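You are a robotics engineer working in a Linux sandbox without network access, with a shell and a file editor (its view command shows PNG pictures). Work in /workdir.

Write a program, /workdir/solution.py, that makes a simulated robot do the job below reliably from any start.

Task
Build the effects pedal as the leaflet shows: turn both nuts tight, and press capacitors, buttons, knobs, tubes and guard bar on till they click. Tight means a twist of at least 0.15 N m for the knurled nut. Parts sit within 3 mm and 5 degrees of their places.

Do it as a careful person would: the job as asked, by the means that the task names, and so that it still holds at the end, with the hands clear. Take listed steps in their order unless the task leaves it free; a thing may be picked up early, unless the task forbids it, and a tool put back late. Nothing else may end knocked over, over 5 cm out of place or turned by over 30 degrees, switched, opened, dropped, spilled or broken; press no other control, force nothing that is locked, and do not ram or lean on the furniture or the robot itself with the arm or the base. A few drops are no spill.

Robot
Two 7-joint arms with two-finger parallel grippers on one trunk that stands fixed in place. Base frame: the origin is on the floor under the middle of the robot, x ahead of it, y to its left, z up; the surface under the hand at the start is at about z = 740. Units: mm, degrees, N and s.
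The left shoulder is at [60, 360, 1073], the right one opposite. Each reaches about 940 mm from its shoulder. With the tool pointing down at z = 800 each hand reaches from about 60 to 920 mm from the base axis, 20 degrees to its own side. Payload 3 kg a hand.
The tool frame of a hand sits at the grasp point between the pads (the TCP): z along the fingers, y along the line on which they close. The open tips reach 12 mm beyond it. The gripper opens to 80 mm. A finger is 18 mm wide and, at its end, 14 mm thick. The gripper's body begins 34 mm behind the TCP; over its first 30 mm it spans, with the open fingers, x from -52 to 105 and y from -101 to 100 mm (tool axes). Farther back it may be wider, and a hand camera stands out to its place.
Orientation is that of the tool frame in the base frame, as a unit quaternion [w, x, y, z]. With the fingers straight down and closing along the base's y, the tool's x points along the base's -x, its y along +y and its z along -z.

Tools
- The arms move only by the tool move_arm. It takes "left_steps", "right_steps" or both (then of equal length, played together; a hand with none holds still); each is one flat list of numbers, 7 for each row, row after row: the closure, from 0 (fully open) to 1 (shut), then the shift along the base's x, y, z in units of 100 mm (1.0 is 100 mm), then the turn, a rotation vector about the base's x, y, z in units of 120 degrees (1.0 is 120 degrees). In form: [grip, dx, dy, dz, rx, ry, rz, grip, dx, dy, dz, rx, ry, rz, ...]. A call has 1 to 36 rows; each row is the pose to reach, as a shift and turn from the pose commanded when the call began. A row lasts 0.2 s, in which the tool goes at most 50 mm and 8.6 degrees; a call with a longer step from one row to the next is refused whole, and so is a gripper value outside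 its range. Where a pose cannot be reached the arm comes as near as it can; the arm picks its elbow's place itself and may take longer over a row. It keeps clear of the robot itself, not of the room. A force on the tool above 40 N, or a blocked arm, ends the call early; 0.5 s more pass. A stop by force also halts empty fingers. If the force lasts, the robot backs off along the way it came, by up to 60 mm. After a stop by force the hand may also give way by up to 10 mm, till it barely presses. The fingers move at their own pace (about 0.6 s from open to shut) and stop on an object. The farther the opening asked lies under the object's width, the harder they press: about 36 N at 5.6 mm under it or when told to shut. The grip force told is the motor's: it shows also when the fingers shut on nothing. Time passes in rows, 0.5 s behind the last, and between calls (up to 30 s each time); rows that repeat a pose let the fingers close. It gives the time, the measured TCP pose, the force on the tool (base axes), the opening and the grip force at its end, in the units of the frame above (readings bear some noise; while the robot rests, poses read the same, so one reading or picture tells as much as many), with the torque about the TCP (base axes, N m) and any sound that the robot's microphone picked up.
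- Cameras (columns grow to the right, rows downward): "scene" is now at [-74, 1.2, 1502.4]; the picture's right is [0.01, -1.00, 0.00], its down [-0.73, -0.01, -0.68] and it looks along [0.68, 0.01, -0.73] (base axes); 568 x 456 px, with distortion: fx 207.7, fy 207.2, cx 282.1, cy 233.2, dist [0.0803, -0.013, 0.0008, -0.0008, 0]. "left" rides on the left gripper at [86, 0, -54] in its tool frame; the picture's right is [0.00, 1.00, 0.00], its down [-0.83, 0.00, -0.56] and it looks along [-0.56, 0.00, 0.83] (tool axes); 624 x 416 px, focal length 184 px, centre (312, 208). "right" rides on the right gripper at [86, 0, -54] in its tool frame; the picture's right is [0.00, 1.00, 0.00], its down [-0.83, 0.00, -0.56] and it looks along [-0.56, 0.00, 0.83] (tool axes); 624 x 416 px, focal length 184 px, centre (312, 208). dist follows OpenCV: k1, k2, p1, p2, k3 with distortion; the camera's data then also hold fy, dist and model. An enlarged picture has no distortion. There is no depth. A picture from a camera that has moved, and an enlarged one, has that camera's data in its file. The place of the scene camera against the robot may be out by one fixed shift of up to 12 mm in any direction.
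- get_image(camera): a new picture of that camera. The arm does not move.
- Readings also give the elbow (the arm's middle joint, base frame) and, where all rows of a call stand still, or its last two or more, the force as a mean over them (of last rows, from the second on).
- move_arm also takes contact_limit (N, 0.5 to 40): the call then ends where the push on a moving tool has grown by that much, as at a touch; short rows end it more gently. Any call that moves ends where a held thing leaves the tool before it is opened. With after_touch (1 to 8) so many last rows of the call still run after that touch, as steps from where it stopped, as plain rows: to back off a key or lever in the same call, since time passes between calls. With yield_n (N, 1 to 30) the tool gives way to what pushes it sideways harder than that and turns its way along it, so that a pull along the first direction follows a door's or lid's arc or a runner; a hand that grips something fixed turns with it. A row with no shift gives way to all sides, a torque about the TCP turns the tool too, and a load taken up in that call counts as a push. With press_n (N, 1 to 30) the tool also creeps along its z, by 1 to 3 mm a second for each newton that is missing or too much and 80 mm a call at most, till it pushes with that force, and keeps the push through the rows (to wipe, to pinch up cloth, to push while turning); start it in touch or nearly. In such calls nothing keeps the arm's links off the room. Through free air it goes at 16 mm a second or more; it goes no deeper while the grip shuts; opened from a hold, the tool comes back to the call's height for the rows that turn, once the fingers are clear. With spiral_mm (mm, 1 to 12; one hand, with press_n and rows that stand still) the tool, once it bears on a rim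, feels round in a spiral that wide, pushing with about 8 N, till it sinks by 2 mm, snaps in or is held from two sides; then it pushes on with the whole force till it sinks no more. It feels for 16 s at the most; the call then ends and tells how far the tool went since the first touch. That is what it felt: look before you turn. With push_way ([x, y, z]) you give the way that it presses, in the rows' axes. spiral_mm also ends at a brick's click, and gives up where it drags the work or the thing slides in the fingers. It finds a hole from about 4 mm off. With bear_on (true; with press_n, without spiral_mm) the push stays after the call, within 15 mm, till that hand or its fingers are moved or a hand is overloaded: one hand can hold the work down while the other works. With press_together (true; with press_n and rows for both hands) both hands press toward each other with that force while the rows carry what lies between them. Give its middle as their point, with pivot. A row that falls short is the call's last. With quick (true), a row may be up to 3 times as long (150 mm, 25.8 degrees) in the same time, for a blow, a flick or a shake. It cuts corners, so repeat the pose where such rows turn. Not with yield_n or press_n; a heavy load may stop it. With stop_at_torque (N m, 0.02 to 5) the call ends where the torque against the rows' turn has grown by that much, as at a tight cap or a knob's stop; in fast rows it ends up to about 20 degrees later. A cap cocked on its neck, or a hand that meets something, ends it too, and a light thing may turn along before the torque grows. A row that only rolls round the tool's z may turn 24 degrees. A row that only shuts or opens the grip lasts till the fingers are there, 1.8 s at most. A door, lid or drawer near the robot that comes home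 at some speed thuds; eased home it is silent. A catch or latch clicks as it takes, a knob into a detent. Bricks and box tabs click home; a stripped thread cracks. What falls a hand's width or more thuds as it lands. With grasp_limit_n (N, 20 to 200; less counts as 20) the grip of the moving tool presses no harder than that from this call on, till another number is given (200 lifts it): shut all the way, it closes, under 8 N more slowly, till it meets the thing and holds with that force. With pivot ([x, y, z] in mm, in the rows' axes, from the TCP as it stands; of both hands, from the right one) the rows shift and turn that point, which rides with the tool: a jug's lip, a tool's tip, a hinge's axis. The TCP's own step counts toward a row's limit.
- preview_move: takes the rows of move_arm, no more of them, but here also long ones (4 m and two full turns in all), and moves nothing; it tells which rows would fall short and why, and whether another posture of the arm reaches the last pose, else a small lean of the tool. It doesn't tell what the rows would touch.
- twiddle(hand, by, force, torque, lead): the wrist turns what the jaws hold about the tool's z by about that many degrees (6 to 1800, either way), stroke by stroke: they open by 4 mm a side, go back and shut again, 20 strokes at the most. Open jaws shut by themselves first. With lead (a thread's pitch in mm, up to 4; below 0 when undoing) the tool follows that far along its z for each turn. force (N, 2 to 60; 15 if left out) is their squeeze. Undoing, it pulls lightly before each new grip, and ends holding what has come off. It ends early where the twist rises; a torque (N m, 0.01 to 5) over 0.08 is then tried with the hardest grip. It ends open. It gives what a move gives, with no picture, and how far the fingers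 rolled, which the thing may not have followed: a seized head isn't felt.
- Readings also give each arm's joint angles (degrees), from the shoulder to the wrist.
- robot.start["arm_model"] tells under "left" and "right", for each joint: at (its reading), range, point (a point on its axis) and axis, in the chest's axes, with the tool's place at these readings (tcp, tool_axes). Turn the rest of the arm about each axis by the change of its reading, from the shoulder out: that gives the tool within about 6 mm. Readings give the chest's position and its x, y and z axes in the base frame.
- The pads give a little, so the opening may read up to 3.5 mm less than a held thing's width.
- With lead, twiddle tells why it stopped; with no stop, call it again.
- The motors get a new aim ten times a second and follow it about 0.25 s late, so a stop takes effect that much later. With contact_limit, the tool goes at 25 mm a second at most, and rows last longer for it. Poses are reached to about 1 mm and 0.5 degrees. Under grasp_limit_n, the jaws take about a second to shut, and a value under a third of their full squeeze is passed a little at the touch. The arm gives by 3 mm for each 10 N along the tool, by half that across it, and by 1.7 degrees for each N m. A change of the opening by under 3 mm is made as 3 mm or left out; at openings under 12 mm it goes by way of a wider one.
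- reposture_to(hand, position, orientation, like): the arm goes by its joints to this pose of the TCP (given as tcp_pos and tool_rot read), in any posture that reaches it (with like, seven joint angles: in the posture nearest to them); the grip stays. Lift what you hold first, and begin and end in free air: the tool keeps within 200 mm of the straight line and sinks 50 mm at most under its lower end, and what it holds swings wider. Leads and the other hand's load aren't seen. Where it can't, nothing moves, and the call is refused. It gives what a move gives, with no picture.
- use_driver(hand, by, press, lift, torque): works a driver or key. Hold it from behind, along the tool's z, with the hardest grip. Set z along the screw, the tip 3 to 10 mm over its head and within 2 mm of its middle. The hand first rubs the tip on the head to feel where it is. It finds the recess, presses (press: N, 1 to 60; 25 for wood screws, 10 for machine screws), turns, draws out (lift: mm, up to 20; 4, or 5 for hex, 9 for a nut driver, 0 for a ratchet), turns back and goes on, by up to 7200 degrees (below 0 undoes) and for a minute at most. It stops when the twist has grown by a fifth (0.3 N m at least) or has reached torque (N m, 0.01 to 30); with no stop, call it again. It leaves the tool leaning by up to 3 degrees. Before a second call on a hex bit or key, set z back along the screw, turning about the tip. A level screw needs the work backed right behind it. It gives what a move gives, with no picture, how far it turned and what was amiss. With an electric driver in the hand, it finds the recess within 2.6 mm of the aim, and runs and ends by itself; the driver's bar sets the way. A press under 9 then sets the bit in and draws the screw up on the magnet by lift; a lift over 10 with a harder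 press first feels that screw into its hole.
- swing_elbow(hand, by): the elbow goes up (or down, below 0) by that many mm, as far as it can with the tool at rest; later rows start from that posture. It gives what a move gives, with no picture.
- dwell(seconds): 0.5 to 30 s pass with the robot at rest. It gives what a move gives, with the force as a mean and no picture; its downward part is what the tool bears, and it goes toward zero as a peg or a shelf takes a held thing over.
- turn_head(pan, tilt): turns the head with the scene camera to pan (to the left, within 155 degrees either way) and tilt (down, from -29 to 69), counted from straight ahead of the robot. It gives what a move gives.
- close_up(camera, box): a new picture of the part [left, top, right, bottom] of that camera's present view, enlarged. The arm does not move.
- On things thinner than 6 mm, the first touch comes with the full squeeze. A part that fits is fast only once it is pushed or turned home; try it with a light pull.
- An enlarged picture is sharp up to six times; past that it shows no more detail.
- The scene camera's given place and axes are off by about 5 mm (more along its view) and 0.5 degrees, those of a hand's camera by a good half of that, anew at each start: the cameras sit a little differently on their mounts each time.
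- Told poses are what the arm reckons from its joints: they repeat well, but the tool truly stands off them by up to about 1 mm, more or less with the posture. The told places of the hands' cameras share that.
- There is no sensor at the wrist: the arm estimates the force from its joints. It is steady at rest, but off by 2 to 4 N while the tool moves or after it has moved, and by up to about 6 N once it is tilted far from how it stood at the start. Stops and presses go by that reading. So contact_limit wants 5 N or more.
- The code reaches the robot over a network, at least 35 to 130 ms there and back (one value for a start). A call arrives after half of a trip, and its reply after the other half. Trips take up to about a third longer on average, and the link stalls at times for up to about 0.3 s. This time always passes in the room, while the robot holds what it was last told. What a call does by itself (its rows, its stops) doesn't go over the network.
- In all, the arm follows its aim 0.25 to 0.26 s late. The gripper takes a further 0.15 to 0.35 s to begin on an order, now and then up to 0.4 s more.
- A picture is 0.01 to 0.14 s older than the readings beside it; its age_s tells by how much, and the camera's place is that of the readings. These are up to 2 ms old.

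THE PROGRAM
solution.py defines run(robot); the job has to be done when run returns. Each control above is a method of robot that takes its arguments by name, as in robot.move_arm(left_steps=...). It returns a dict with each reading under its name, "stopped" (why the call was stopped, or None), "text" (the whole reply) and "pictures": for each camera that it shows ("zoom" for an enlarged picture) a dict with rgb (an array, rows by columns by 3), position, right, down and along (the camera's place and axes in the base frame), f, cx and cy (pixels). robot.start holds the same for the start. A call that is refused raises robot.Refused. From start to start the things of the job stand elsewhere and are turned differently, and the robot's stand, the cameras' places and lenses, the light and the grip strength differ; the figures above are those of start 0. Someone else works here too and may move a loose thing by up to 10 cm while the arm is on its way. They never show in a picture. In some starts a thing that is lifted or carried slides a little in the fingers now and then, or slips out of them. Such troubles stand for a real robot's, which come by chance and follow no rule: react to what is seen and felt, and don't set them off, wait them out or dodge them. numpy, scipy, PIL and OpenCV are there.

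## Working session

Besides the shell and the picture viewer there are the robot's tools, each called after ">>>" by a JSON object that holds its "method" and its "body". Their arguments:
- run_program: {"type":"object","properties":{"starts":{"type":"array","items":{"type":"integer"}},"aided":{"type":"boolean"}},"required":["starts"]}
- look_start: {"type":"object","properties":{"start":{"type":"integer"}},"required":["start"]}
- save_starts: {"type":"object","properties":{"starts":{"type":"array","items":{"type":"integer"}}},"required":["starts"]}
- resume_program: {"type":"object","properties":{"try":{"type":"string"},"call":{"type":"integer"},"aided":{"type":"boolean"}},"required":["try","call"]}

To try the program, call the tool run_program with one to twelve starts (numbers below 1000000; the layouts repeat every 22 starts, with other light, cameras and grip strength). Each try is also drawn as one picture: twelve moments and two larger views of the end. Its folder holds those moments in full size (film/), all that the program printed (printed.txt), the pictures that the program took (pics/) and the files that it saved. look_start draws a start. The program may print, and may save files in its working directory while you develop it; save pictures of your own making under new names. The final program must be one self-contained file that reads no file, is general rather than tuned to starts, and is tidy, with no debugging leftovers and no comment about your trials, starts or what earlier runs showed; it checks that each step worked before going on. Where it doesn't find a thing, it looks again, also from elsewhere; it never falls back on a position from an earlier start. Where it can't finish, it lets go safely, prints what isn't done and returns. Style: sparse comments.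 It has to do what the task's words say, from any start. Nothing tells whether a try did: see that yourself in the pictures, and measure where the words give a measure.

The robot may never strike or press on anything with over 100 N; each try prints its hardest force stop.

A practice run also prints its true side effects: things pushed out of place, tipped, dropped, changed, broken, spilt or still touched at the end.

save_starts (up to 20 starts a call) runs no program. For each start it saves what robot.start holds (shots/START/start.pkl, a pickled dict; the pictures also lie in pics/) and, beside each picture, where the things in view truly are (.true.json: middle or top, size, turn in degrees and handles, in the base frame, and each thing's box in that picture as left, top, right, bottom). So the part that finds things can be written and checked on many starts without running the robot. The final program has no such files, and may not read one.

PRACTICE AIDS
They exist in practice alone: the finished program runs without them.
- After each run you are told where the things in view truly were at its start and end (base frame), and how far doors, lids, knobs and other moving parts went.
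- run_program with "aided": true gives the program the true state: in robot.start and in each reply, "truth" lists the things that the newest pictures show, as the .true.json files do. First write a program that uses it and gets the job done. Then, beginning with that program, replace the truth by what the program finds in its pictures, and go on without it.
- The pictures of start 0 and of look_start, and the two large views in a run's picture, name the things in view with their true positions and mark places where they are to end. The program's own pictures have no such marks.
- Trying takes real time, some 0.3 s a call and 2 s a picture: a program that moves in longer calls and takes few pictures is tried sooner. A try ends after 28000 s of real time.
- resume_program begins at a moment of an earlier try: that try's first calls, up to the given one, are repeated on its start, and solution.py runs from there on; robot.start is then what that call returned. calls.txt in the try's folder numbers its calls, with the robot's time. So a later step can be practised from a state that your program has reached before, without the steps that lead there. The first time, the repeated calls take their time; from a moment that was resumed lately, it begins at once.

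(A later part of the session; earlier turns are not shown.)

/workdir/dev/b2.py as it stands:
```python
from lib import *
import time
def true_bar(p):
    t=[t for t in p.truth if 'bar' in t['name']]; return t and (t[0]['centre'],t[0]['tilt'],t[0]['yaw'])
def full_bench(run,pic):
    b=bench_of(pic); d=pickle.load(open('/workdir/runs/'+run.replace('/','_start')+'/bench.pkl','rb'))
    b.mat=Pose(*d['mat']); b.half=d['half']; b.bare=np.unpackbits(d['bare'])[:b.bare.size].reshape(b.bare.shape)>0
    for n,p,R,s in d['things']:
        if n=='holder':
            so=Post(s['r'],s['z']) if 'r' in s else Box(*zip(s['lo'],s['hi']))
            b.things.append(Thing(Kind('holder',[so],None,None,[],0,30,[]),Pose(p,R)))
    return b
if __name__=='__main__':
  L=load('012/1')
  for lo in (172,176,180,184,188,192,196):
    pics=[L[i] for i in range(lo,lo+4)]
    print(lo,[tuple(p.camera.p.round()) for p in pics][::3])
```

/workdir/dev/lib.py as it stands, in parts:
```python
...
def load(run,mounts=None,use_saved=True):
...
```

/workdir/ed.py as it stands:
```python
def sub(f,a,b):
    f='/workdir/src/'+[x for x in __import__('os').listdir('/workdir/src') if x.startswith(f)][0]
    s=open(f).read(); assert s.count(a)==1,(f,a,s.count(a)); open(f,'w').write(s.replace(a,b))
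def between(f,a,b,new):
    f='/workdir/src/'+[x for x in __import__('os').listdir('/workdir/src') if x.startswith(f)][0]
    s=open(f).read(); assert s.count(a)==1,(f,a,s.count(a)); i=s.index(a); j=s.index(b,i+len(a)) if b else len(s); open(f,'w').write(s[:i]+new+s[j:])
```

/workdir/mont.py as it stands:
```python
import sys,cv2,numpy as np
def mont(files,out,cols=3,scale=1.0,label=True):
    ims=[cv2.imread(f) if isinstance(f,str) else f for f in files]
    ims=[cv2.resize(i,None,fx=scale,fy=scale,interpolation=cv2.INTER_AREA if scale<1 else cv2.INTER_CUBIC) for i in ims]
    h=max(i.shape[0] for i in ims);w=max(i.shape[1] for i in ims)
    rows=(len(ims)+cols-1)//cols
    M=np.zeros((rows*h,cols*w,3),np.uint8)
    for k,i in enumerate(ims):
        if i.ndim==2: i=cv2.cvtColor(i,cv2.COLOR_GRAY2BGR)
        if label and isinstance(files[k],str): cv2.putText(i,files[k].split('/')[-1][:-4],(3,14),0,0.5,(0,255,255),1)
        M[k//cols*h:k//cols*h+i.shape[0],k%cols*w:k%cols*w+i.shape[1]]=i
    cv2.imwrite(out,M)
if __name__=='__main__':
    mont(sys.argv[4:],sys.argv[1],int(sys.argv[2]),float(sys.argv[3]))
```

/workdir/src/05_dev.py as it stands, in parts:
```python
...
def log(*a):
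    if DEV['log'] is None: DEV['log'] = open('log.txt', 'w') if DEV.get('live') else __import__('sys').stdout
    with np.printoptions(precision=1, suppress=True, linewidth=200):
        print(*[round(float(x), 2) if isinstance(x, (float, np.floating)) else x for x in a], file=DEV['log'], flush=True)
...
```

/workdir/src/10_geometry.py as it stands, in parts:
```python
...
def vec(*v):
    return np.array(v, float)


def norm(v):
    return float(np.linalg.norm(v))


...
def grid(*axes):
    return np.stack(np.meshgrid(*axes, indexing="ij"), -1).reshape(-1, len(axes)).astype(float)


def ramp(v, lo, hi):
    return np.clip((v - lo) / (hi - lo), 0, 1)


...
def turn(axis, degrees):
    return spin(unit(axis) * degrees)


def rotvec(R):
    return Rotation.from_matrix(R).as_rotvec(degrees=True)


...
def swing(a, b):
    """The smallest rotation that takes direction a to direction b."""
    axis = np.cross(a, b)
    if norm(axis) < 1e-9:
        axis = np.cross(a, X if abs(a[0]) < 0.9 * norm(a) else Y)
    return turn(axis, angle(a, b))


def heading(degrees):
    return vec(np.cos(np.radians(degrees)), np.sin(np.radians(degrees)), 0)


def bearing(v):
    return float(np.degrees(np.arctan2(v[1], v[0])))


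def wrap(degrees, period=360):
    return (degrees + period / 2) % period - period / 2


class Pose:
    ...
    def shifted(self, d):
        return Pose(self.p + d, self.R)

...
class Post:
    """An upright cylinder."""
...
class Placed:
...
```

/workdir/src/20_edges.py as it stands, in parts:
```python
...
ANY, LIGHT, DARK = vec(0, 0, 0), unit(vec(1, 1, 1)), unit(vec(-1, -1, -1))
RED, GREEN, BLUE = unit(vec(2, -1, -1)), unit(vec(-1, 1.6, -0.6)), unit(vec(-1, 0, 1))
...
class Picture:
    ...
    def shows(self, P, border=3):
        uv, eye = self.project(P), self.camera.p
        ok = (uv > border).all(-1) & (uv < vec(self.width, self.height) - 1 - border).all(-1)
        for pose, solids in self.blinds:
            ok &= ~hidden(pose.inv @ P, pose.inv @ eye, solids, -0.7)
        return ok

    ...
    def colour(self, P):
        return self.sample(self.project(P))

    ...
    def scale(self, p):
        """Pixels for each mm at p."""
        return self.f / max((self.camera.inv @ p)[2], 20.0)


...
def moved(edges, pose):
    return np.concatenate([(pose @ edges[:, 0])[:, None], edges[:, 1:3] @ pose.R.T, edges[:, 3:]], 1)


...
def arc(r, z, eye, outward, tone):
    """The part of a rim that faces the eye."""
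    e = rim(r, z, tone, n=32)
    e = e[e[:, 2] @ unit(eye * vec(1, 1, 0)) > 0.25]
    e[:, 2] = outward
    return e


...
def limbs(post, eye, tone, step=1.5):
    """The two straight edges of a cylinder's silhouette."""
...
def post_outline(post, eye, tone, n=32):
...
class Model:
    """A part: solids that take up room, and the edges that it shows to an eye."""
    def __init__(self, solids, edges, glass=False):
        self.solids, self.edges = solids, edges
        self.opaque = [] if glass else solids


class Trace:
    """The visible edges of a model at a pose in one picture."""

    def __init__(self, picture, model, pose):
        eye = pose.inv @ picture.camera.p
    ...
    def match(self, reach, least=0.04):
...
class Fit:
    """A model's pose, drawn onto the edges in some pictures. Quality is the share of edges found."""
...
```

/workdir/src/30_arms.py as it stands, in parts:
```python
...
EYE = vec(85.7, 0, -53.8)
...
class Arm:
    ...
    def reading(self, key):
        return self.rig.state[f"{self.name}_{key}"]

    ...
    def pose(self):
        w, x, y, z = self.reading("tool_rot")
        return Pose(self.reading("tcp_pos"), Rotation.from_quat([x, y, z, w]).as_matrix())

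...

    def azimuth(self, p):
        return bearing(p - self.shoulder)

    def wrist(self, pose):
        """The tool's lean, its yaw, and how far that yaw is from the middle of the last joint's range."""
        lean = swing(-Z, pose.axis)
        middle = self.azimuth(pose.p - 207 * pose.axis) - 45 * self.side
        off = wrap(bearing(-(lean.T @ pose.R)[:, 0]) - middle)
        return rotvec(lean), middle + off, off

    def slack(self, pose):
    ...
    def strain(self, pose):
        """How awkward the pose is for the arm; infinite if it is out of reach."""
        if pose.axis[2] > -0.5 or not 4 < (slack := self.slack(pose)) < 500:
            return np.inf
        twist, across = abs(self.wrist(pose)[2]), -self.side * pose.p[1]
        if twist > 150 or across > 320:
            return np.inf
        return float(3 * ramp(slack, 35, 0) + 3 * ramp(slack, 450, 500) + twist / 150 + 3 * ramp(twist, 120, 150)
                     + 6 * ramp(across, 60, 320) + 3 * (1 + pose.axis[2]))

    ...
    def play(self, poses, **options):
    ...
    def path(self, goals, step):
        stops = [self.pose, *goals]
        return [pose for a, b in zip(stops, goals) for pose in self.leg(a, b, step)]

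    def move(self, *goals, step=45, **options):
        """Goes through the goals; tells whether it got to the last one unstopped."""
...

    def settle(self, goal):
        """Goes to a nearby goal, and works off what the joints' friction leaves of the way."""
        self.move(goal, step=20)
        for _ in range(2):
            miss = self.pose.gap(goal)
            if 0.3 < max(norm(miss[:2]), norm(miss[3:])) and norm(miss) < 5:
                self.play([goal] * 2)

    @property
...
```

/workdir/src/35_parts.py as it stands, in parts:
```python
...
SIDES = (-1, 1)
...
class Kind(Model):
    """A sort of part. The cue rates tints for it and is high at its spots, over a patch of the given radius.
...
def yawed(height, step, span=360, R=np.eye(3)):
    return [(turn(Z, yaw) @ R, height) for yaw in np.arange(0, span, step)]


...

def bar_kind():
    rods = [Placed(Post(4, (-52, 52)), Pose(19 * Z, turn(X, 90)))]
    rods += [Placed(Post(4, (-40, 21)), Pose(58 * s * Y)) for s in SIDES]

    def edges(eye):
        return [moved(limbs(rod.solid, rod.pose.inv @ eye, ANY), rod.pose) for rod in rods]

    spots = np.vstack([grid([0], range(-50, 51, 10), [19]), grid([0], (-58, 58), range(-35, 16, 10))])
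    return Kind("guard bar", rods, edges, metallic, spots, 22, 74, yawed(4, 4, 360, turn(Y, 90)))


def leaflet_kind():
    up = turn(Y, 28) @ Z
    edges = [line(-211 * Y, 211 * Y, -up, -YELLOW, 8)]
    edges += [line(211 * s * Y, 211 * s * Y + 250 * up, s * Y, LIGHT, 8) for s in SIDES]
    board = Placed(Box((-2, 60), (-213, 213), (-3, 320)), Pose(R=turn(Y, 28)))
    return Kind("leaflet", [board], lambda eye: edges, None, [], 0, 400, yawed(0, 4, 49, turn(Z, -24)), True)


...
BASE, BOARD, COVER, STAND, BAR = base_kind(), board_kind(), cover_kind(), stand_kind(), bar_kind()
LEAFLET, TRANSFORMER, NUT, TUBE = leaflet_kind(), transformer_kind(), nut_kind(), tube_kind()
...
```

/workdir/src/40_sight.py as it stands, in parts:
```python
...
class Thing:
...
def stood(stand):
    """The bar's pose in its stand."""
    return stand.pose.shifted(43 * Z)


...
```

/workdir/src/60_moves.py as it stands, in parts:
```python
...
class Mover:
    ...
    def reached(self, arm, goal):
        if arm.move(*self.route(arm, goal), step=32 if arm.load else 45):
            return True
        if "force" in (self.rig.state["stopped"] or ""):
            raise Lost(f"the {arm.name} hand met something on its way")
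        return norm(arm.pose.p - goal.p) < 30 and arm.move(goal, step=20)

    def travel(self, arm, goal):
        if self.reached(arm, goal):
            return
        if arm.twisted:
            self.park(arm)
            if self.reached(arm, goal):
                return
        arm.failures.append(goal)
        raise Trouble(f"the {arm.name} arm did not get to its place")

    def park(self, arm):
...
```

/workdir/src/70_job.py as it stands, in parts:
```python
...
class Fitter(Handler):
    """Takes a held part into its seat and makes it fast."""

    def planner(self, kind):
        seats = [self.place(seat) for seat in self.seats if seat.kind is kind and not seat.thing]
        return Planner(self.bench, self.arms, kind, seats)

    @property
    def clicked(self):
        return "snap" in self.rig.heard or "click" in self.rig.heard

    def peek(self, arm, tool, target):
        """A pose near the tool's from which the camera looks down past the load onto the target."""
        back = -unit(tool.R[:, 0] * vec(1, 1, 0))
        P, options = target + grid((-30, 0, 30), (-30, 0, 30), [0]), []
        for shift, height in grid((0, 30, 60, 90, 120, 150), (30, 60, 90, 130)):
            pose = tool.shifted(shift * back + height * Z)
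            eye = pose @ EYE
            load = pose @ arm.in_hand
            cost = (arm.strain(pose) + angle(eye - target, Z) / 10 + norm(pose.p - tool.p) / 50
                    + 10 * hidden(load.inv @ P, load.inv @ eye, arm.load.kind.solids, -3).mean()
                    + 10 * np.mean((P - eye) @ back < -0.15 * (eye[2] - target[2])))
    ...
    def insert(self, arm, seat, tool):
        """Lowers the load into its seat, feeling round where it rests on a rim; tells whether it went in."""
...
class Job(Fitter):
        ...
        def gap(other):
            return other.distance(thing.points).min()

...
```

```bash
cd /workdir; for s in 2 3 11; do echo == $s; grep -a '^stock\|TROUBLE\|^see nut\|^see teal\|^see butt' runs/018_start$s/log.txt | sed -e 's/  */ /g' -e 's/\. / /g' | awk '{ if ($1=="stock") { o="stock"; for(i=2;i<=NF;i++) if ($i=="nut"||$i=="teal"||$i=="butto"||$i=="cream") o=o" | "$i" "$(i+1)" "$(i+2)" "$(i+3)" "$(i+4); print o } else print substr($0,1,150) }' | head -24; done
```

```text
== 2
stock | butto 1.00 [ 444 -124 | teal 0.86 [ 658 -176 | butto 0.83 [ 568 -242 | nut 0.95 [ 573 -299 | nut 0.92 [ 366 -135 | cream 0.91 [ 735 -142
see nut [54] 0.65 [ 575.4 -300.8 754.9] [ 2.1 -1.9 0.2 -0.4 -0.4 0 ] tilt 0.09 TRUE d [-0.4 -0.2 -0.9] tilt 0 yaw 31.0
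see nut [55] 0.84 [ 575.7 -300.7 755 ] [ 0.3 0.1 0.2 -0.1 0.2 0 ] tilt 0.3 TRUE d [-0.7 -0.3 -1 ] tilt 0 yaw 31.0
TROUBLE the nut slipped out of the right hand
stock
stock | butto 1.00 [ 444 -123 | butto 0.83 [ 568 -241 | teal 0.77 [ 657 -177 | nut 0.96 [ 574 -299 | cream 0.89 [ 733 -141 | nut 0.85 [369 37 753.]
see nut [65] 0.67 [ 576.8 -300.4 754.8] [ 2.4 -1.9 0.1 -0.6 -0.9 0 ] tilt 0.14 TRUE d [ 0.2 0.4 -0.8] tilt 0 yaw 24.0
see nut [66] 0.84 [ 577.1 -300.2 754.8] [ 0.3 0.3 0 0 0.5 -0 ] tilt 0.62 TRUE d [-0.1 0.2 -0.8] tilt 0 yaw 24.0
see nut [72] 0.27 [379.5 37.1 752.8] [10.5 -0.2 0 -0.5 -2 44.2] tilt 89.31 TRUE d [ 188.5 -150.1 49.2] tilt 0 yaw 90.0
TROUBLE the nut is not where it was seen
stock
stock | butto 1.00 [ 445 -123 | butto 0.89 [ 568 -241 | teal 0.81 [ 659 -177 | cream 0.88 [ 735 -141 | nut 0.56 [ 400 -170
see nut [82] 0.55 [ 404.9 -176.9 752.7] [ 4.8 -6.9 6.9 -89.3 -3.9 0.1] tilt 89.56 TRUE d [164.1 -69.1 1.3] tilt 0 yaw -115.0
see nut [83] 0.85 [ 405.1 -172.1 752.6] [ 0.2 4.8 -0.1 -73.6 -2.9 -38.5] tilt 28.5 TRUE d [163.9 -73.9 1.4] tilt 0 yaw -115.0
TROUBLE the nut has moved
see nut [84] 0.66 [ 403.3 -171.5 752.6] [-1.8 0.6 0 -8 0.9 -4 ] tilt 153.54 TRUE d [164.7 58.5 49.4] tilt 0 yaw 90.0
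see nut [84, 85] 0.4 [ 400.3 -177.8 753 ] [ -3 -6.3 0.3 75.8 -16.6 37.9] tilt 88.89 TRUE d [168.7 -68.2 1 ] tilt 0 yaw -115.0
see nut [86] 0.55 [ 402.7 -174 752.9] [ 2.4 3.7 -0.1 0.4 1.4 -76.8] tilt 89.7 TRUE d [166.3 -72 1.1] tilt 0 yaw -115.0
TROUBLE the nut has moved
see nut [87] 0.57 [ 404.4 -178.7 752.8] [ 1.7 -4.7 -0.1 -0.4 -0.3 76.9] tilt 89.71 TRUE d [164.6 -67.3 1.2] tilt 0 yaw -115.0
see nut [88] 0.83 [ 405.3 -173.8 752.4] [ 0.9 5 -0.4 76.7 -16.1 39.8] tilt 26.99 TRUE d [163.7 -72.2 1.6] tilt 0 yaw -115.0
TROUBLE the nut has moved
see nut [89] 0.68 [ 404 -171.8 752.8] [-1.3 2 0.4 5.5 0.2 2.7] tilt 25.95 TRUE d [165 -74.2 1.2] tilt 0 yaw -115.0
see nut [89, 90] 0.61 [ 403.9 -172.9 754.1] [-0.2 -1.1 1.3 -0.5 -0.3 -0.2] tilt 26.32 TRUE d [ 1.651e+02 -7.310e+01 -1.000e-01] tilt 0 yaw -115.0
== 3
stock | butto 1.00 [ 594 -123 | butto 0.98 [ 452 -164 | teal 0.44 [826 476 750.] | nut 0.93 [471 -4 754.] | nut 0.93 [693 12 755.] | cream 0.78 [ 391 -182
see nut [59] 0.62 [472 -2.5 754.7] [-0.7 1.1 0.2 -1.5 -0.9 0 ] tilt 0.45 TRUE d [ 0 -0.5 -0.7] tilt 0 yaw 162.0
see nut [60] 0.82 [473.5 -3.6 754.6] [ 1.5 -1.1 -0.1 0.1 0.5 -0 ] tilt 0.51 TRUE d [-1.5 0.6 -0.6] tilt 0 yaw 162.0
see nut [66] 0.73 [694.7 10.3 754.5] [ 1.8 -1.5 -0.1 0.1 -1 0 ] tilt 0.45 TRUE d [-0.7 0.7 -0.5] tilt 0 yaw -173.0
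see nut [67] 0.36 [693.5 11.6 754.4] [-1.2 1.3 -0.1 0.5 -0.5 0 ] tilt 0.69 TRUE d [ 0.5 -0.6 -0.4] tilt 0 yaw -173.0
TROUBLE the nut is not where it was seen
stock
stock | butto 1.00 [ 595 -122 | butto 0.96 [ 452 -163 | teal 0.45 [ 729 -236 | nut 0.85 [367 108 752.] | cream 0.78 [ 392 -181
see nut [77] 0.2 [373.9 102.4 745.6] [ 6.9 -5.4 -6.9 54.4 71.5 0.4] tilt 0.31 TRUE d [ 195.1 -115.4 56.4] tilt 0 yaw -139.0
TROUBLE the nut is not where it was seen
stock
stock | butto 1.00 [ 595 -122 | butto 0.99 [ 453 -163 | teal 0.44 [ 729 -235 | nut 0.84 [367 142 753.] | cream 0.78 [ 393 -181
see nut [87] 0.19 [375.5 136.8 752.5] [ 8.1 -5 -0 3.1 -11.5 13.5] tilt 90.44 TRUE d [ 193.5 -149.8 49.5] tilt 0 yaw -139.0
TROUBLE the nut is not where it was seen
stock
stock | butto 1.00 [ 594 -123 | butto 0.99 [ 452 -163 | teal 0.45 [ 728 -236 | cream 0.78 [ 392 -181 | nut 0.51 [368 130 753.]
see nut [97] 0.22 [375.7 127.4 752.4] [ 7.9 -2.9 -0.1 -0.5 -0.4 -2.7] tilt 89.41 TRUE d [ 193.3 -140.4 49.6] tilt 0 yaw -139.0
TROUBLE the nut is not where it was seen
stock
stock | butto 1.00 [ 595 -122 | butto 0.93 [ 453 -163 | teal 0.43 [825 476 750.] | cream 0.79 [ 392 -181 | nut 0.74 [ 370 -116
see nut [107] 0.19 [ 367.4 -109.5 752.5] [-2.9 6.6 -0 -6.1 -6.2 5.3] tilt 89.71 TRUE d [201.6 96.5 49.5] tilt 0 yaw -139.0
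TROUBLE the nut is not where it was seen
stock
stock | butto 1.00 [ 595 -122 | butto 0.99 [ 453 -163 | teal 0.50 [ 729 -236 | nut 0.81 [370 -80 752.] | cream 0.76 [ 392 -181
== 11
stock | butto 1.00 [804 85 757.] | butto 0.99 [ 543 -166 | teal 0.88 [609 -6 758.] | nut 1.00 [ 529 -270 | nut 0.98 [ 576 -289 | cream 0.89 [ 811 -197
see nut [62] 0.65 [ 530.2 -269.8 754.4] [-0 -0.2 0.2 2.7 -2.4 -0 ] tilt 0.33 TRUE d [-0.2 -0.2 -0.4] tilt 0 yaw 18.0
see nut [63] 0.74 [ 530.4 -269.8 754.5] [ 0.1 -0 0.1 0.3 -0.2 -0 ] tilt 0.61 TRUE d [-0.4 -0.2 -0.5] tilt 0 yaw 18.0
see nut [69] 0.59 [ 577 -288.5 754.4] [ 0.1 0.3 0.4 1.1 0.7 -0 ] tilt 0.19 TRUE d [-1 -0.5 -0.4] tilt 0 yaw 35.0
see nut [70] 0.75 [ 576.6 -288.6 754.3] [-0.4 -0.1 -0 0.5 -0.1 -0 ] tilt 0.44 TRUE d [-0.6 -0.4 -0.3] tilt 0 yaw 35.0
see button [76] 0.96 [802.8 83.9 756.6] [-0.8 -1.3 -0 -0 1.4 -0 ] tilt 0.12 TRUE d [ 0.2 1.1 -0.6] tilt 0 yaw 13.0
see button [77] 1.07 [803.2 84 756.7] [ 0.3 0.1 0.1 0 -0.3 0 ] tilt 0.39 TRUE d [-0.2 1 -0.7] tilt 0 yaw 13.0
see button [83] 0.87 [ 543.8 -165.7 756.8] [ 0.3 0.2 0.2 0.3 -0.5 0 ] tilt 0.02 TRUE d [-0.8 -0.3 -0.8] tilt 0 yaw -67.0
see button [84] 1.08 [ 544 -165.6 757 ] [0.2 0.1 0.2 0.2 0.1 0 ] tilt 0.2 TRUE d [-1 -0.4 -1 ] tilt 0 yaw -67.0
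TROUBLE the yellow knob does not go into its place
see teal knob [123] 0.94 [610.6 -7.3 757.9] [ 0.3 -0.8 0.4 -1.9 0.6 0 ] tilt 0.27 TRUE d [-0.6 0.3 -0.9] tilt 0 yaw -118.0
see teal knob [124] 0.86 [608.7 -6.9 757.5] [-1.9 0.4 -0.4 -0.2 0.4 -0 ] tilt 0.71 TRUE d [ 1.3 -0.1 -0.5] tilt 0 yaw -118.0
TROUBLE the tube has moved
TROUBLE the tube has moved
TROUBLE the tube has moved
TROUBLE the tube has moved
TROUBLE the tube has moved
TROUBLE the tube has moved
TROUBLE the tube has moved
TROUBLE the tube has moved
TROUBLE the tube has moved
TROUBLE the tube has moved
TROUBLE the tube has moved
TROUBLE the tube has moved
```

```bash
cd /workdir; cat dev/b5.py; cat dev/p1.py; cat dev/mshow.py dev/lshow.py
```

```text
from lib import *
import lib
def make(r,tone,collar=True):
    corners=[vec(0,-58,-29),vec(0,-58,7),vec(0,-54.5,15.5),vec(0,-46,19),vec(0,46,19),vec(0,54.5,15.5),vec(0,58,7),vec(0,58,-29)]
    rods=[Placed(Post(r,(0,norm(b-a))),Pose(a,swing(Z,b-a))) for a,b in zip(corners,corners[1:])]
    pins=[Post(2.7,(-38,-33),(0,58*s)) for s in SIDES]
    col=[Post(5.5,(-32,-29),(0,58*s)) for s in SIDES]
    def edges(eye):
        e=[moved(limbs(rod.solid,rod.pose.inv@eye,tone),rod.pose) for rod in rods]
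        if collar: e+=[post_outline(p,eye,ANY,16) for p in col]
        return e
    return Model([],edges)
def truepose(p):
    t=[t for t in p.truth if 'bar' in t['name']]
    if not t: return None
    t=t[0]; 
    if abs(t['tilt']-92)>2: return None
    return vec(*t['centre']),t['yaw']
cases=[]
for run in ('018/0','018/10','012/1'):
    L=load(run)
    for i in range(len(L)):
        e=L.idx[i]; 
        if not e['truth']: continue
        t=[t for t in e['truth'] if 'bar' in t['name']]
        if not t or abs(t[0]['tilt']-92)>2: continue
        c=vec(*t[0]['centre']); eye=Pose(*e['tool'])@EYE
        if norm(eye-c)<290:
            p=L[i]
            for s in (1,-1):
                pass
            if p.shows(c+grid((-40,40),(-40,40),[0])).all() and p.scale(c)>2: cases.append((run,i,p,c,t[0]['yaw']))
print([(c[0],c[1],c[4]) for c in cases])
def tpose(c,yaw,run):
    best=None
    for s in (0,180):
        R=turn(Z,yaw+90+s)@turn(Y,90); yield Pose(c+8.5*R[:,2],R)
if __name__=='__main__':
  rng=np.random.default_rng(0)
  WARM=-BLUE
  for name,m in (('old',BAR),('4any',make(4,ANY)),('3.2any',make(3.2,ANY)),('3.2warm',make(3.2,WARM)),('2.9warm',make(2.9,WARM,False)),('3.5warm',make(3.5,WARM,False))):
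    errs=[];qs=[]
    for run,i,p,c,yaw in cases:
        T=max(tpose(c,yaw,run),key=lambda T:agreement(BAR,T,[p]))
        for k in range(3):
            s=T.nudged(np.r_[rng.normal(0,2.5,2),0,0,0,rng.normal(0,2)])
            s=sweep(m,[s],[p],level_shifts(8,2),2)[0]
            f=Fit(m,s,[p],(4,4,0.4,1,1,8),(4,2.5,1.5,1)); g=T.gap(f.pose); errs.append([norm(g[:2]),abs(g[5]),abs(g[2])]); qs.append(f.quality)
    print(name,'err pct',np.percentile(errs,[50,90,100],axis=0).T.round(1).tolist(),'q',np.percentile(qs,[0,10,50]).round(2))
  print([round(max(agreement(BAR,T,[p]) for T in tpose(c,yaw,run)),2) for run,i,p,c,yaw in cases])
from lib import *
NAME={'circuit board':BOARD,'transformer':TRANSFORMER,'pedal cover':COVER,'blue capacitor':CAPACITOR,'knurled nut':NUT,'foot button':BUTTON,'cream knob':CREAM_KNOB,'yellow knob':YELLOW_KNOB,'teal knob':TEAL_KNOB,'amplifier tube':TUBE,'guard bar':STAND,'pedal base':BASE}
class R0:
    def __init__(s,n): s.start=pickle.load(open(f'/workdir/shots/{n}/start.pkl','rb'))
def world(s,rng):
    B=true_base(s); bench=Bench(B); bench.mat=Pose(B+vec(-20,0,0)); bench.half=vec(169,348.5); bench.bare=bench.inside(bench.cells)>4
    for t in true_things(s):
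        if t['name'] not in NAME: continue
        k=NAME[t['name']]; c=np.array(t['centre']); R=turn(Z,t['yaw']+90)
        if k is STAND: bench.things+=[Thing(STAND,Pose(c-34*Z)),Thing(BAR,Pose(c+9*Z))]; continue
        if k in(BASE,BOARD,COVER): c=c-t['size'][2]/2*Z
        elif k.round and t['tilt']>60: R=turn(Z,t['yaw'])@turn(Y,90)
        elif t['tilt']>15: R=R@turn(R.T@Y,-t['tilt'])
        bench.things.append(Thing(k,Pose(c,R)))
    H=lambda so,p: Thing(Kind('holder',[so],None,None,[],0,25,[]),Pose(B+vec(*p,0)))
    bench.things+=[H(Post(14,(0,12)),p) for p in((-128,-277),(-64,-277))]+[H(Box((-18,18),(-4,4),(0,9)),p) for p in((-103,194),(-103,295))]+[Thing(LEAFLET,Pose(B+vec(200,0,-9)))]
    return bench,B
if __name__=='__main__':
  for s in map(int,sys.argv[1:]):
    t0=time.time(); job=Job(R0(s)); job.bench,B=world(s,None); bench=job.bench; job.base=bench.of(BASE)[0]; out=[]
    for kind in dict.fromkeys(q.kind for q in job.seats):
        for th in job.loose(kind):
            pl=job.planner(kind); r=pl.pick(th,th.pose); txt=''
            if not r or r.cost>14:
                f=fetching(bench,job.arms,th); p=f and putting(bench,f.arm,f.grasp,th,lambda q:pl.pick(th,q))
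                txt=f'F{f.arm.name[0]}{f.cost:.0f}' if f else 'NOFETCH'
                if p: th.pose=p.pose; r=pl.pick(th,th.pose)
            free=[q for q in job.seats if q.kind is kind and not q.thing]
            if r:
                se=pl.taking(job.rig.other(r.arm)) if pl.lying(th.pose) else pl.seating(r.arm,r.grasp)
                seat=min(free,key=lambda q:norm(job.place(q).p-se.pose.p)); txt+=f'{r.arm.name[0]}{"H" if se.arm is not r.arm else ""}{r.cost:.0f}'; ln=angle(se.tool.axis,-Z); txt+=f'^{ln:.0f}' if ln>3 else ''
            else: seat=free[0]; txt+='FAIL'
            th.pose=job.place(seat); seat.thing=th; th.fixed=True; out.append(kind.name[:3]+':'+txt)
    print(s,B[:2].astype(int),'%.0fs'%(time.time()-t0),*out,flush=True)
from lib import *
sc=float(sys.argv[1]); ims=[]
for a in sys.argv[2:]:
    run,ids=a.split(':'); L=load('/workdir/runs/'+run.replace('/','_start'),use_saved=True)
    for i in map(int,ids.split(',')):
        im=cv2.resize(bgr(L[i]),None,fx=sc,fy=sc,interpolation=cv2.INTER_AREA); cv2.putText(im,f'{run}:{i}',(3,14),0,0.45,(0,255,255),1); ims.append(im)
mont(ims,'/tmp/a.png',min(len(ims),int(1300/624/sc)))
from lib import *
sc=float(sys.argv[1]); ims=[]
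for a in sys.argv[2:]:
    run,ids=a.split(':'); L=load(run)
    for i in map(int,ids.split(',')):
        p=L[i]; im=overlay(p,p.load[0],p.tool@p.load[1])
        im=cv2.resize(im,None,fx=sc,fy=sc,interpolation=cv2.INTER_AREA); cv2.putText(im,f'{run}:{i}',(3,14),0,0.45,(0,255,255),1); ims.append(im)
mont(ims,'/tmp/a.png',min(len(ims),int(1300/624/sc)))
```

```bash
cd /workdir; cat > dev/h2.py <<'E'
from lib import *
import re
def loads(runs):
    for run in runs:
        L=load(run)
        for l in open('/workdir/runs/'+run.replace('/','_start')+'/log.txt'):
            m=re.match(r'load (\d+) ([a-z ]+) (\S+)',l)
            if m:
                p=L[int(m[1])]
                if p.load: yield run,p
def untinted(kind,top=True):
    def edges(eye):
        e=np.concatenate(kind.edges(eye)).copy(); e[:,3]=0; out=[e]
        if top and kind.round and kind not in (TUBE,NUT):
            s=np.sign(eye[2])
            if abs(eye[2])>kind.half+10: out.append(arc(kind.radius-0.3,s*(kind.half-0.1),eye,s*Z,ANY))
        return out
    m=Model(kind.solids,edges); m.opaque=kind.opaque; return m
if __name__=='__main__':
  res={}
  for run,p in loads(['018/%d'%s for s in range(12)]):
    kind,ih=p.load
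    if kind.big: continue
    ts=[t for t in p.truth if kind.name.split()[-1] in t['name'] and kind.name.split()[0] in t['name']]
    if not ts: continue
    c=min((vec(*t['centre']) for t in ts),key=lambda c:norm(c-(p.tool@ih).p))
    if norm(c-(p.tool@ih).p)>12: continue
    row=[]
    for mod in (kind,untinted(kind,False),untinted(kind)):
        f=Fit(mod,ih,[p],(1,0.4,1,0.3,0.5,0.3),(2,1.2,0.8,0.5),held=True)
        row.append(np.r_[f.quality,f.pose.p-ih.p,p.tool.R.T@(c-(p.tool@f.pose).p)])
    res.setdefault(kind.name,[]).append((run,p.id,np.array(row)))
  pickle.dump(res,open('/tmp/h2.pkl','wb'))
  for k,v in res.items():
    A=np.array([r[2] for r in v]); print(k,len(v))
    for j in range(3): print('   q',np.percentile(A[:,j,0],[0,10,50]),'shift mean',A[:,j,1:4].mean(0),'sd',A[:,j,1:4].std(0),'true-est med',np.median(A[:,j,4:],0),'mad',1.48*np.median(abs(A[:,j,4:]-np.median(A[:,j,4:],0)),0))
E
cd dev; time python h2.py
```

```text
transformer 24
   q [0.35 0.86 0.92] shift mean [ 0.05  0.03 -0.22] sd [0.27 0.08 0.42] true-est med [ 0.52 -0.24  0.85] mad [0.39 0.52 0.48]
   q [0.53 0.87 0.94] shift mean [ 0.06  0.03 -0.26] sd [0.25 0.08 0.43] true-est med [ 0.45 -0.24  0.89] mad [0.32 0.51 0.5 ]
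   q [0.53 0.87 0.94] shift mean [ 0.06  0.03 -0.26] sd [0.25 0.08 0.43] true-est med [ 0.45 -0.24  0.89] mad [0.32 0.51 0.5 ]
capacitor 72
   q [0.06 0.5  0.78] shift mean [-0.14  0.03 -0.14] sd [0.37 0.16 0.36] true-est med [0.46 0.07 0.62] mad [0.57 0.55 0.49]
   q [0.23 0.92 0.99] shift mean [-0.22  0.03 -0.06] sd [0.53 0.16 0.56] true-est med [0.57 0.08 0.47] mad [0.58 0.58 0.45]
   q [0.23 0.77 0.87] shift mean [-0.13  0.03 -0.15] sd [0.53 0.17 0.57] true-est med [0.48 0.07 0.61] mad [0.49 0.57 0.48]
nut 33
   q [0.86 0.89 0.93] shift mean [-0.09  0.01 -0.18] sd [0.25 0.04 0.29] true-est med [0.51 0.08 0.64] mad [0.55 0.31 0.34]
   q [0.86 0.89 0.93] shift mean [-0.09  0.01 -0.18] sd [0.25 0.04 0.29] true-est med [0.51 0.08 0.64] mad [0.55 0.31 0.34]
   q [0.86 0.89 0.93] shift mean [-0.09  0.01 -0.18] sd [0.25 0.04 0.29] true-est med [0.51 0.08 0.64] mad [0.55 0.31 0.34]
button 30
   q [0.69 0.89 0.99] shift mean [-0.11  0.01 -0.19] sd [0.31 0.06 0.24] true-est med [ 0.96 -0.11  0.65] mad [0.33 0.37 0.53]
   q [0.93 0.96 1.  ] shift mean [ 0.17  0.03 -0.46] sd [0.26 0.04 0.36] true-est med [ 0.76 -0.08  0.85] mad [0.47 0.37 0.3 ]
   q [0.68 0.86 0.93] shift mean [ 0.19  0.03 -0.5 ] sd [0.28 0.05 0.36] true-est med [ 0.69 -0.1   0.92] mad [0.45 0.41 0.27]
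cream knob 16
   q [0.88 0.94 0.97] shift mean [ 0.12  0.02 -0.47] sd [0.46 0.09 0.53] true-est med [-0.05  0.09  1.07] mad [0.28 0.46 0.24]
   q [0.88 0.94 0.97] shift mean [ 0.12  0.02 -0.47] sd [0.46 0.09 0.53] true-est med [-0.05  0.09  1.07] mad [0.28 0.46 0.24]
   q [0.76 0.8  0.87] shift mean [ 0.11 -0.01 -0.52] sd [0.49 0.11 0.57] true-est med [-0.06  0.08  1.11] mad [0.29 0.44 0.23]
yellow knob 24
   q [0.19 0.61 0.95] shift mean [ 0.11 -0.01 -0.36] sd [0.44 0.1  0.45] true-est med [0.29 0.17 0.67] mad [0.72 0.57 0.77]
   q [0.45 0.83 0.94] shift mean [ 0.27  0.01 -0.44] sd [0.57 0.06 0.46] true-est med [0.31 0.16 0.66] mad [0.83 0.58 0.97]
   q [0.52 0.67 0.86] shift mean [ 0.25 -0.   -0.52] sd [0.61 0.09 0.41] true-est med [0.3  0.13 0.77] mad [0.77 0.49 0.78]
teal knob 14
   q [0.62 0.74 0.89] shift mean [ 0.28 -0.03 -0.76] sd [0.27 0.18 0.65] true-est med [ 0.29 -0.05  0.68] mad [0.47 0.36 0.57]
   q [0.86 0.92 0.98] shift mean [ 0.38 -0.01 -0.83] sd [0.35 0.18 0.71] true-est med [ 0.21 -0.04  0.81] mad [0.6  0.31 0.66]
   q [0.73 0.75 0.82] shift mean [ 0.32 -0.02 -0.84] sd [0.39 0.2  0.7 ] true-est med [ 0.25 -0.01  0.78] mad [0.57 0.45 0.68]
tube 36
   q [0.39 0.58 0.7 ] shift mean [-0.14  0.03 -0.24] sd [0.28 0.11 0.42] true-est med [ 0.75  0.05 -0.56] mad [0.67 0.4  1.49]
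   q [0.54 0.68 0.76] shift mean [-0.3   0.03 -0.18] sd [0.36 0.11 0.39] true-est med [ 0.76  0.06 -0.58] mad [0.65 0.37 1.34]
   q [0.54 0.68 0.76] shift mean [-0.3   0.03 -0.18] sd [0.36 0.11 0.39] true-est med [ 0.76  0.06 -0.58] mad [0.65 0.37 1.34]
real	0m13.065s
user	0m12.066s
sys	0m0.455s
```

```bash
cd /workdir; cat > /tmp/q.py <<'E'
import re,glob,numpy as np,collections
R=collections.defaultdict(list)
for d in sorted(glob.glob('/workdir/runs/018_start*')+glob.glob('/workdir/runs/01[3-6]_start*')):
    cur=None
    for l in open(d+'/log.txt'):
        m=re.match(r'(lower|pressed|SPIRAL) ?([a-z ]*|\d+ )\[([^\]]*)\] (\w+)',l)
        if not m: continue
        v=np.array(m[3].split(),float)
        if m[1]=='lower': cur=[f'{v[2]:.1f}'+'*'*(m[4]=='True')]; R[m[2].strip()].append(cur)
        else: cur.append(('S' if m[1]=='SPIRAL' else m[2].strip()+':')+f'{v[2]:.1f}'+'*'*(m[4]=='True'))
for k,v in R.items(): print(k,' | '.join(' '.join(c) for c in v if not any('S' in x for x in c)))
E
python /tmp/q.py; grep -a -B6 -A3 '^lower capacitor' runs/018_start10/log.txt | cut -c1-230
```

```text
pedal [40, 43] 0.75 1.44 [ 0.  -0.1 -0.   0.  -0.   0. ] z -0.03
member circuit board 0.78 1.43 [ 0.1  0.1  0.   0.  -0.   0. ]
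  .147 move l [800.2, 145.0, 799.3] F [-0.2, -0.8, -1.7] w 12.8 j [19, 62, -5, 60, 5, 58, -105] 
  .148 move l [797.8, 145.1, 798.8] F [-0.4, -0.4, -1.0] w 12.8 j [19, 61, -5, 62, 5, 57, -105] 
  .149 move l [798.9, 145.6, 798.7] F [-0.6, -0.2, -1.2] w 12.8 j [19, 62, -5, 60, 5, 58, -105] 
  .150 move l [800.4, 145.4, 797.1] F [-0.5, -1.3, -0.5] w 12.8 j [19, 62, -5, 60, 5, 58, -105] {'contact_limit': 7} stopped in row 4 (left hand): the force on the tool changed by as much as was asked; the commanded pose now lies 
lower capacitor [1.4 0.1 5.6] False
  .151 move l [800.5, 145.3, 797.0] F [-3.2, -0.1, 10.7] w 12.8 j [19, 62, -5, 60, 5, 57, -105] {'press_n': 10, 'push_way': [0, 0, -1]}
pressed 10 [ 1.5 -0.   5.5] False
  .153 move l [799.6, 147.7, 792.8] F [-4.0, -1.1, 11.4] w 12.8 j [18, 63, -3, 60, 4, 57, -104] {'press_n': 12, 'push_way': [0, 0, -1], 'spiral_mm': 3} the left tool went since the first touch: [-1.3, 2.3, -4.1]Traceback (most recent call last):
  File "/tmp/q.py", line 5, in <module>
    for l in open(d+'/log.txt'):
             ~~~~^^^^^^^^^^^^^^
FileNotFoundError: [Errno 2] No such file or directory: '/workdir/runs/013_start14/log.txt'
```

```bash
cd /workdir; sed -i "s/+glob.glob('\/workdir\/runs\/01\[3-6\]_start\*')//" /tmp/q.py; python /tmp/q.py; grep -a -h 'stopped in row' runs/018_start10/log.txt | head -1 | cut -c100-400; grep -a -h -A12 'contact_limit' runs/018_start1/calls.txt | head -5 | cut -c1-400
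```

```text
circuit board -0.3 | 0.2 | 0.1 | -0.1 | -0.2 | -0.1 | 0.1 | -0.1 | -0.4 | -0.2 | 0.1 | 0.1
transformer 0.3 | 0.1 | -0.4 | 0.2 | -0.5 | -0.6 | -0.3 | -0.0 | -0.1 | -0.0 | -0.2
capacitor 1.7 10:1.5 20:0.2* | -0.0* | 5.1 10:-0.3* | -0.3* | 1.0 10:0.8 20:-0.2* | 0.9 10:0.7 20:-0.4* | 3.6* | 1.2 10:0.8 20:-0.5* | 4.5 10:0.1* | 1.4 10:1.1 20:-0.1* | 1.6 10:1.4 20:0.3*
cover 0.4 | 0.5 | 0.7 | 0.2 | 0.4 | -0.0 | 0.2 | 0.3 | 0.5
nut 6.4 | 6.3 | 6.1 | 6.4 | 6.6 | 6.3 | 6.8 | 5.9 | 6.2 | 6.1 | 5.8
button 0.6 10:0.4 20:-0.8* | 0.1 10:-0.2 20:-1.2* | 0.1 10:-0.1 20:-0.9* | 0.3 10:0.1 20:-0.7* | -0.2 10:-1.4* | 0.3 10:-1.1* | 0.2 10:-0.8* | 0.2 10:-0.1 20:-1.4* | 0.2 10:-0.1 20:-1.3* | 0.5 10:-0.7*
cream knob 1.1 10:0.8 20:-0.2* | 1.5 10:1.2 20:0.2* | 0.9 10:-0.3* | 1.1 10:-0.2* | 0.9 10:0.6 20:-0.4* | 1.8 10:0.4* | 11.0 10:1.3 20:0.3*
yellow knob 0.9 10:-0.4* | 1.3 10:1.0 20:-0.1* | 0.8 10:-0.1* | 1.1 10:-0.3* | 1.4 10:1.2 20:0.3* | 1.3 10:-0.2*
teal knob 1.3 10:-0.2* | 1.3 10:1.0 20:-0.1* | 0.6 10:-0.4* | 0.9 10:-0.3* | 1.7 10:1.3 20:0.7* | 1.3 10:-0.1*
tube 0.9 10:0.7 20:-0.3* | 0.9 10:0.6 20:-0.1* | 1.3 10:1.1 20:0.2* | 0.7 10:0.5 20:-0.4* | 0.3 10:0.2 20:-0.9* | 0.7 10:0.5 20:-0.4* | 1.1 10:0.9 20:-0.3* | 1.5 10:1.3 20:0.1* | 1.3 10:1.1 20:-0.1* | 1.0 10:0.8 20:-0.3*
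guard bar 2.8 10:1.6 20:-0.4 30:-1.3*
ct_limit': 7} stopped in row 6 (left hand): the force on the tool changed by as much as was asked; the commanded pose now lies on the row's line, as far along as the tool got
```

```bash
cd /workdir; cp -r src src_bak_018; cat ed.py; cat > /tmp/e1.py <<'E'
import sys; sys.path.insert(0,'/workdir')
from ed import *
# wrist
sub('30','''        lean = swing(-Z, pose.axis)
        middle = self.azimuth(pose.p - 207 * pose.axis) - 45 * self.side
        off = wrap(bearing(-(lean.T @ pose.R)[:, 0]) - middle)
        return rotvec(lean), middle + off, off
''','''        tilt, azimuth = swing(-Z, pose.axis), self.azimuth(pose.p - 207 * pose.axis)
        lean, bias = rotvec(tilt), 0.2 * self.wound
        middle = azimuth - 45 * self.side - 0.9 * lean @ heading(azimuth)
        off = wrap(bearing(-(tilt.T @ pose.R)[:, 0]) - middle - bias) + bias
        return lean, middle + off, off
''')
sub('30','''    def azimuth(self, p):
''','''    @property
    def wound(self):
        """How far the last joint is from the middle of its range, counted like a yaw."""
        return self.side * (self.reading("joint angles")[6] + 45)

    def azimuth(self, p):
''')
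sub('30','if twist > 150 or','if twist > 142 or')
sub('30','3 * ramp(twist, 120, 150)','3 * ramp(twist, 110, 142)')
sub('30','''    def settle(self, goal):
        """Goes to a nearby goal, and works off what the joints' friction leaves of the way."""
        self.move(goal, step=20)
        for _ in range(2):
            miss = self.pose.gap(goal)
            if 0.3 < max(norm(miss[:2]), norm(miss[3:])) and norm(miss) < 5:
                self.play([goal] * 2)
''','''    def approach(self, goal, way=-Z, stages=(5, 2, 0)):
        """Nears a goal along one way in stages, each of which works off what the joints' friction has left."""
        for short in stages:
            self.move(goal.shifted(-short * way), step=20)
''')
sub('60','''        if arm.twisted:
            self.park(arm)
            if self.reached(arm, goal):
                return
''','''        if abs(arm.wound) > 150:
            arm.move(arm.pose @ Pose(R=turn(Z, 25 * np.sign(arm.wound))))
        if arm.twisted:
            self.park(arm)
        if self.reached(arm, goal):
            return
''')
E
python /tmp/e1.py; grep -n 'settle' src/*.py; cat dev/j7b.py
```

```text
def sub(f,a,b):
    f='/workdir/src/'+[x for x in __import__('os').listdir('/workdir/src') if x.startswith(f)][0]
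    s=open(f).read(); assert s.count(a)==1,(f,a,s.count(a)); open(f,'w').write(s.replace(a,b))
def between(f,a,b,new):
    f='/workdir/src/'+[x for x in __import__('os').listdir('/workdir/src') if x.startswith(f)][0]
    s=open(f).read(); assert s.count(a)==1,(f,a,s.count(a)); i=s.index(a); j=s.index(b,i+len(a)) if b else len(s); open(f,'w').write(s[:i]+new+s[j:])
src/70_job.py:46:        arm.settle(tool.shifted(clear * up))
src/70_job.py:63:        arm.settle(tool.shifted(12 * Z))
src/70_job.py:103:            taker.settle(tool.shifted((depth + 3) * out))
src/70_job.py:105:            taker.settle(tool)
src/70_job.py:199:        arm.settle(tool.shifted((seat.entry + 2.5) * Z))
src/70_job.py:327:        arm.settle(tool.shifted((seat.entry + 3) * Z))
import numpy as np
R=np.load('/tmp/j7.npy'); off=R[:,1]; rad=R[:,3]; dz=R[:,4]; ls=R[:,5]; lr=R[:,6]; J=R[:,7:]
res=(J[:,6]+45-off+180)%360-180
ok=abs(J[:,2])<70
# j6 model
A=np.c_[np.ones(len(R)),rad,dz,lr]; c=np.linalg.lstsq(A[ok],J[ok,5],rcond=None)[0]; print('j6',c.round(3),np.percentile((J[:,5]-A@c)[ok],[1,5,50,95,99]).round())
j6=np.radians(A@c)
for name,term in (('const',ls),('tan',ls/np.tan(np.maximum(j6,0.4))),('atan',np.degrees(np.arctan2(np.sin(np.radians(ls))*np.cos(j6),np.sin(j6))))):
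    B=np.c_[np.ones(len(R)),off,term]; k=np.linalg.lstsq(B[ok],res[ok],rcond=None)[0]; print(name,k.round(3),np.percentile((res-B@k)[ok],[0,1,5,50,95,99,100]).round())
pred=off+0.85*ls
print('pred bins: n, twisted share, j7 pct')
for lo in range(-190,190,15):
    m=(pred>=lo)&(pred<lo+15)
    if m.sum(): print(lo,m.sum(),(~ok[m]).sum(),np.percentile(J[m,6]+45,[0,50,100]).round(),'j3',np.percentile(J[m,2],[0,50,100]).round())
print(np.c_[off,ls,lr,rad,J][~ok][::3].round())
```

```bash
cd /workdir; cat > /tmp/e2.py <<'E'
import sys; sys.path.insert(0,'/workdir')
from ed import *
between('35','def bar_kind():','def leaflet_kind','''def bar_kind():
    half = vec((0, 46, 19), (0, 54.5, 15.5), (0, 58, 7), (0, 58, -29))
    corners = np.vstack([half[::-1] * vec(1, -1, 1), half])
    rods = [Placed(Post(3.2, (0, norm(b - a))), Pose(a, swing(Z, b - a))) for a, b in zip(corners, corners[1:])]
    collars = [Post(5.5, (-32, -29), (0, 58 * s)) for s in SIDES]
    solids = [Placed(Post(4, (-52, 52)), Pose(19 * Z, turn(X, 90)))] + [Post(4, (-40, 19), post.at) for post in collars]

    def edges(eye):
        return ([moved(limbs(rod.solid, rod.pose.inv @ eye, -BLUE), rod.pose) for rod in rods]
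                + [post_outline(post, eye, ANY, 16) for post in collars])

    spots = np.vstack([grid([0], range(-40, 41, 10), [19]), grid([0], (-58, 58), range(-30, 11, 10))])
    return Kind("guard bar", solids, edges, metallic, spots, 22, 74, yawed(4, 4, 360, turn(Y, 90)), True)


''')
sub('20','''        self.opaque = [] if glass else solids
''','''        self.opaque = [] if glass else solids

    @cached_property
    def untoned(self):
        """The same shape, for backgrounds of any colour."""
        return Model(self.opaque, lambda eye: [e * vec(1, 1, 1, 0)[:, None] for e in self.edges(eye)])
''')
E
python /tmp/e2.py; cat > dev/b6.py <<'E'
from b2 import *
# bar in stand vs not
for run in ('018/0','018/10','018/6','018/1','018/7','018/4','012/1'):
    L=load(run); res={True:[],False:[]}
    for i in range(len(L)):
        e=L.idx[i]
        st=[t for t in e['things'] if t[0]=='stand']
        if not st or not e['truth']: continue
        S=Thing(STAND,Pose(st[0][1],st[0][2])); eye=Pose(*e['tool'])@EYE
        if norm(eye-S.pose.p)>480: continue
        t=[t for t in e['truth'] if 'bar' in t['name']]
        ins=bool(t) and norm(vec(*t[0]['centre'])-S.pose.p-34*Z)<8
        p=L[i]
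        if not p.shows(stood(S)@BAR.spots).mean()>0.7: continue
        row=[]
        for m in (BAR,BAR.untoned):
            f=Fit(m,stood(S),[p],(1,1,1,1,1,1)); row+=[f.quality]
        res[ins].append(row+[f.seen,p.scale(S.pose.p),i])
    for k,v in res.items():
        if v: v=np.array(v); print(run,k,len(v),np.percentile(v[:,0],[0,20,50,80,100]),np.percentile(v[:,1],[0,20,50,80,100]))
E
cd dev; python b6.py
```

```text
018/0 True 3 [0.26 0.28 0.32 0.45 0.54] [0.57 0.63 0.72 0.83 0.9 ]
018/0 False 31 [0.03 0.04 0.06 0.11 0.13] [0.05 0.06 0.12 0.34 0.41]
018/10 True 2 [0.32 0.36 0.42 0.48 0.51] [0.66 0.69 0.73 0.78 0.8 ]
018/10 False 18 [0.02 0.03 0.05 0.07 0.11] [0.03 0.06 0.08 0.14 0.15]
018/6 True 6 [0.17 0.24 0.35 0.48 0.49] [0.55 0.67 0.76 0.84 0.86]
018/6 False 27 [0.04 0.05 0.08 0.16 0.17] [0.05 0.06 0.14 0.3  0.34]
018/1 True 2 [0.49 0.5  0.51 0.53 0.53] [0.68 0.68 0.69 0.69 0.69]
018/7 True 5 [0.12 0.18 0.44 0.5  0.51] [0.7  0.71 0.79 0.91 0.93]
012/1 True 5 [0.19 0.36 0.42 0.46 0.52] [0.7  0.7  0.72 0.84 0.92]
012/1 False 56 [0.05 0.07 0.08 0.1  0.11] [0.11 0.13 0.18 0.4  0.44]
```

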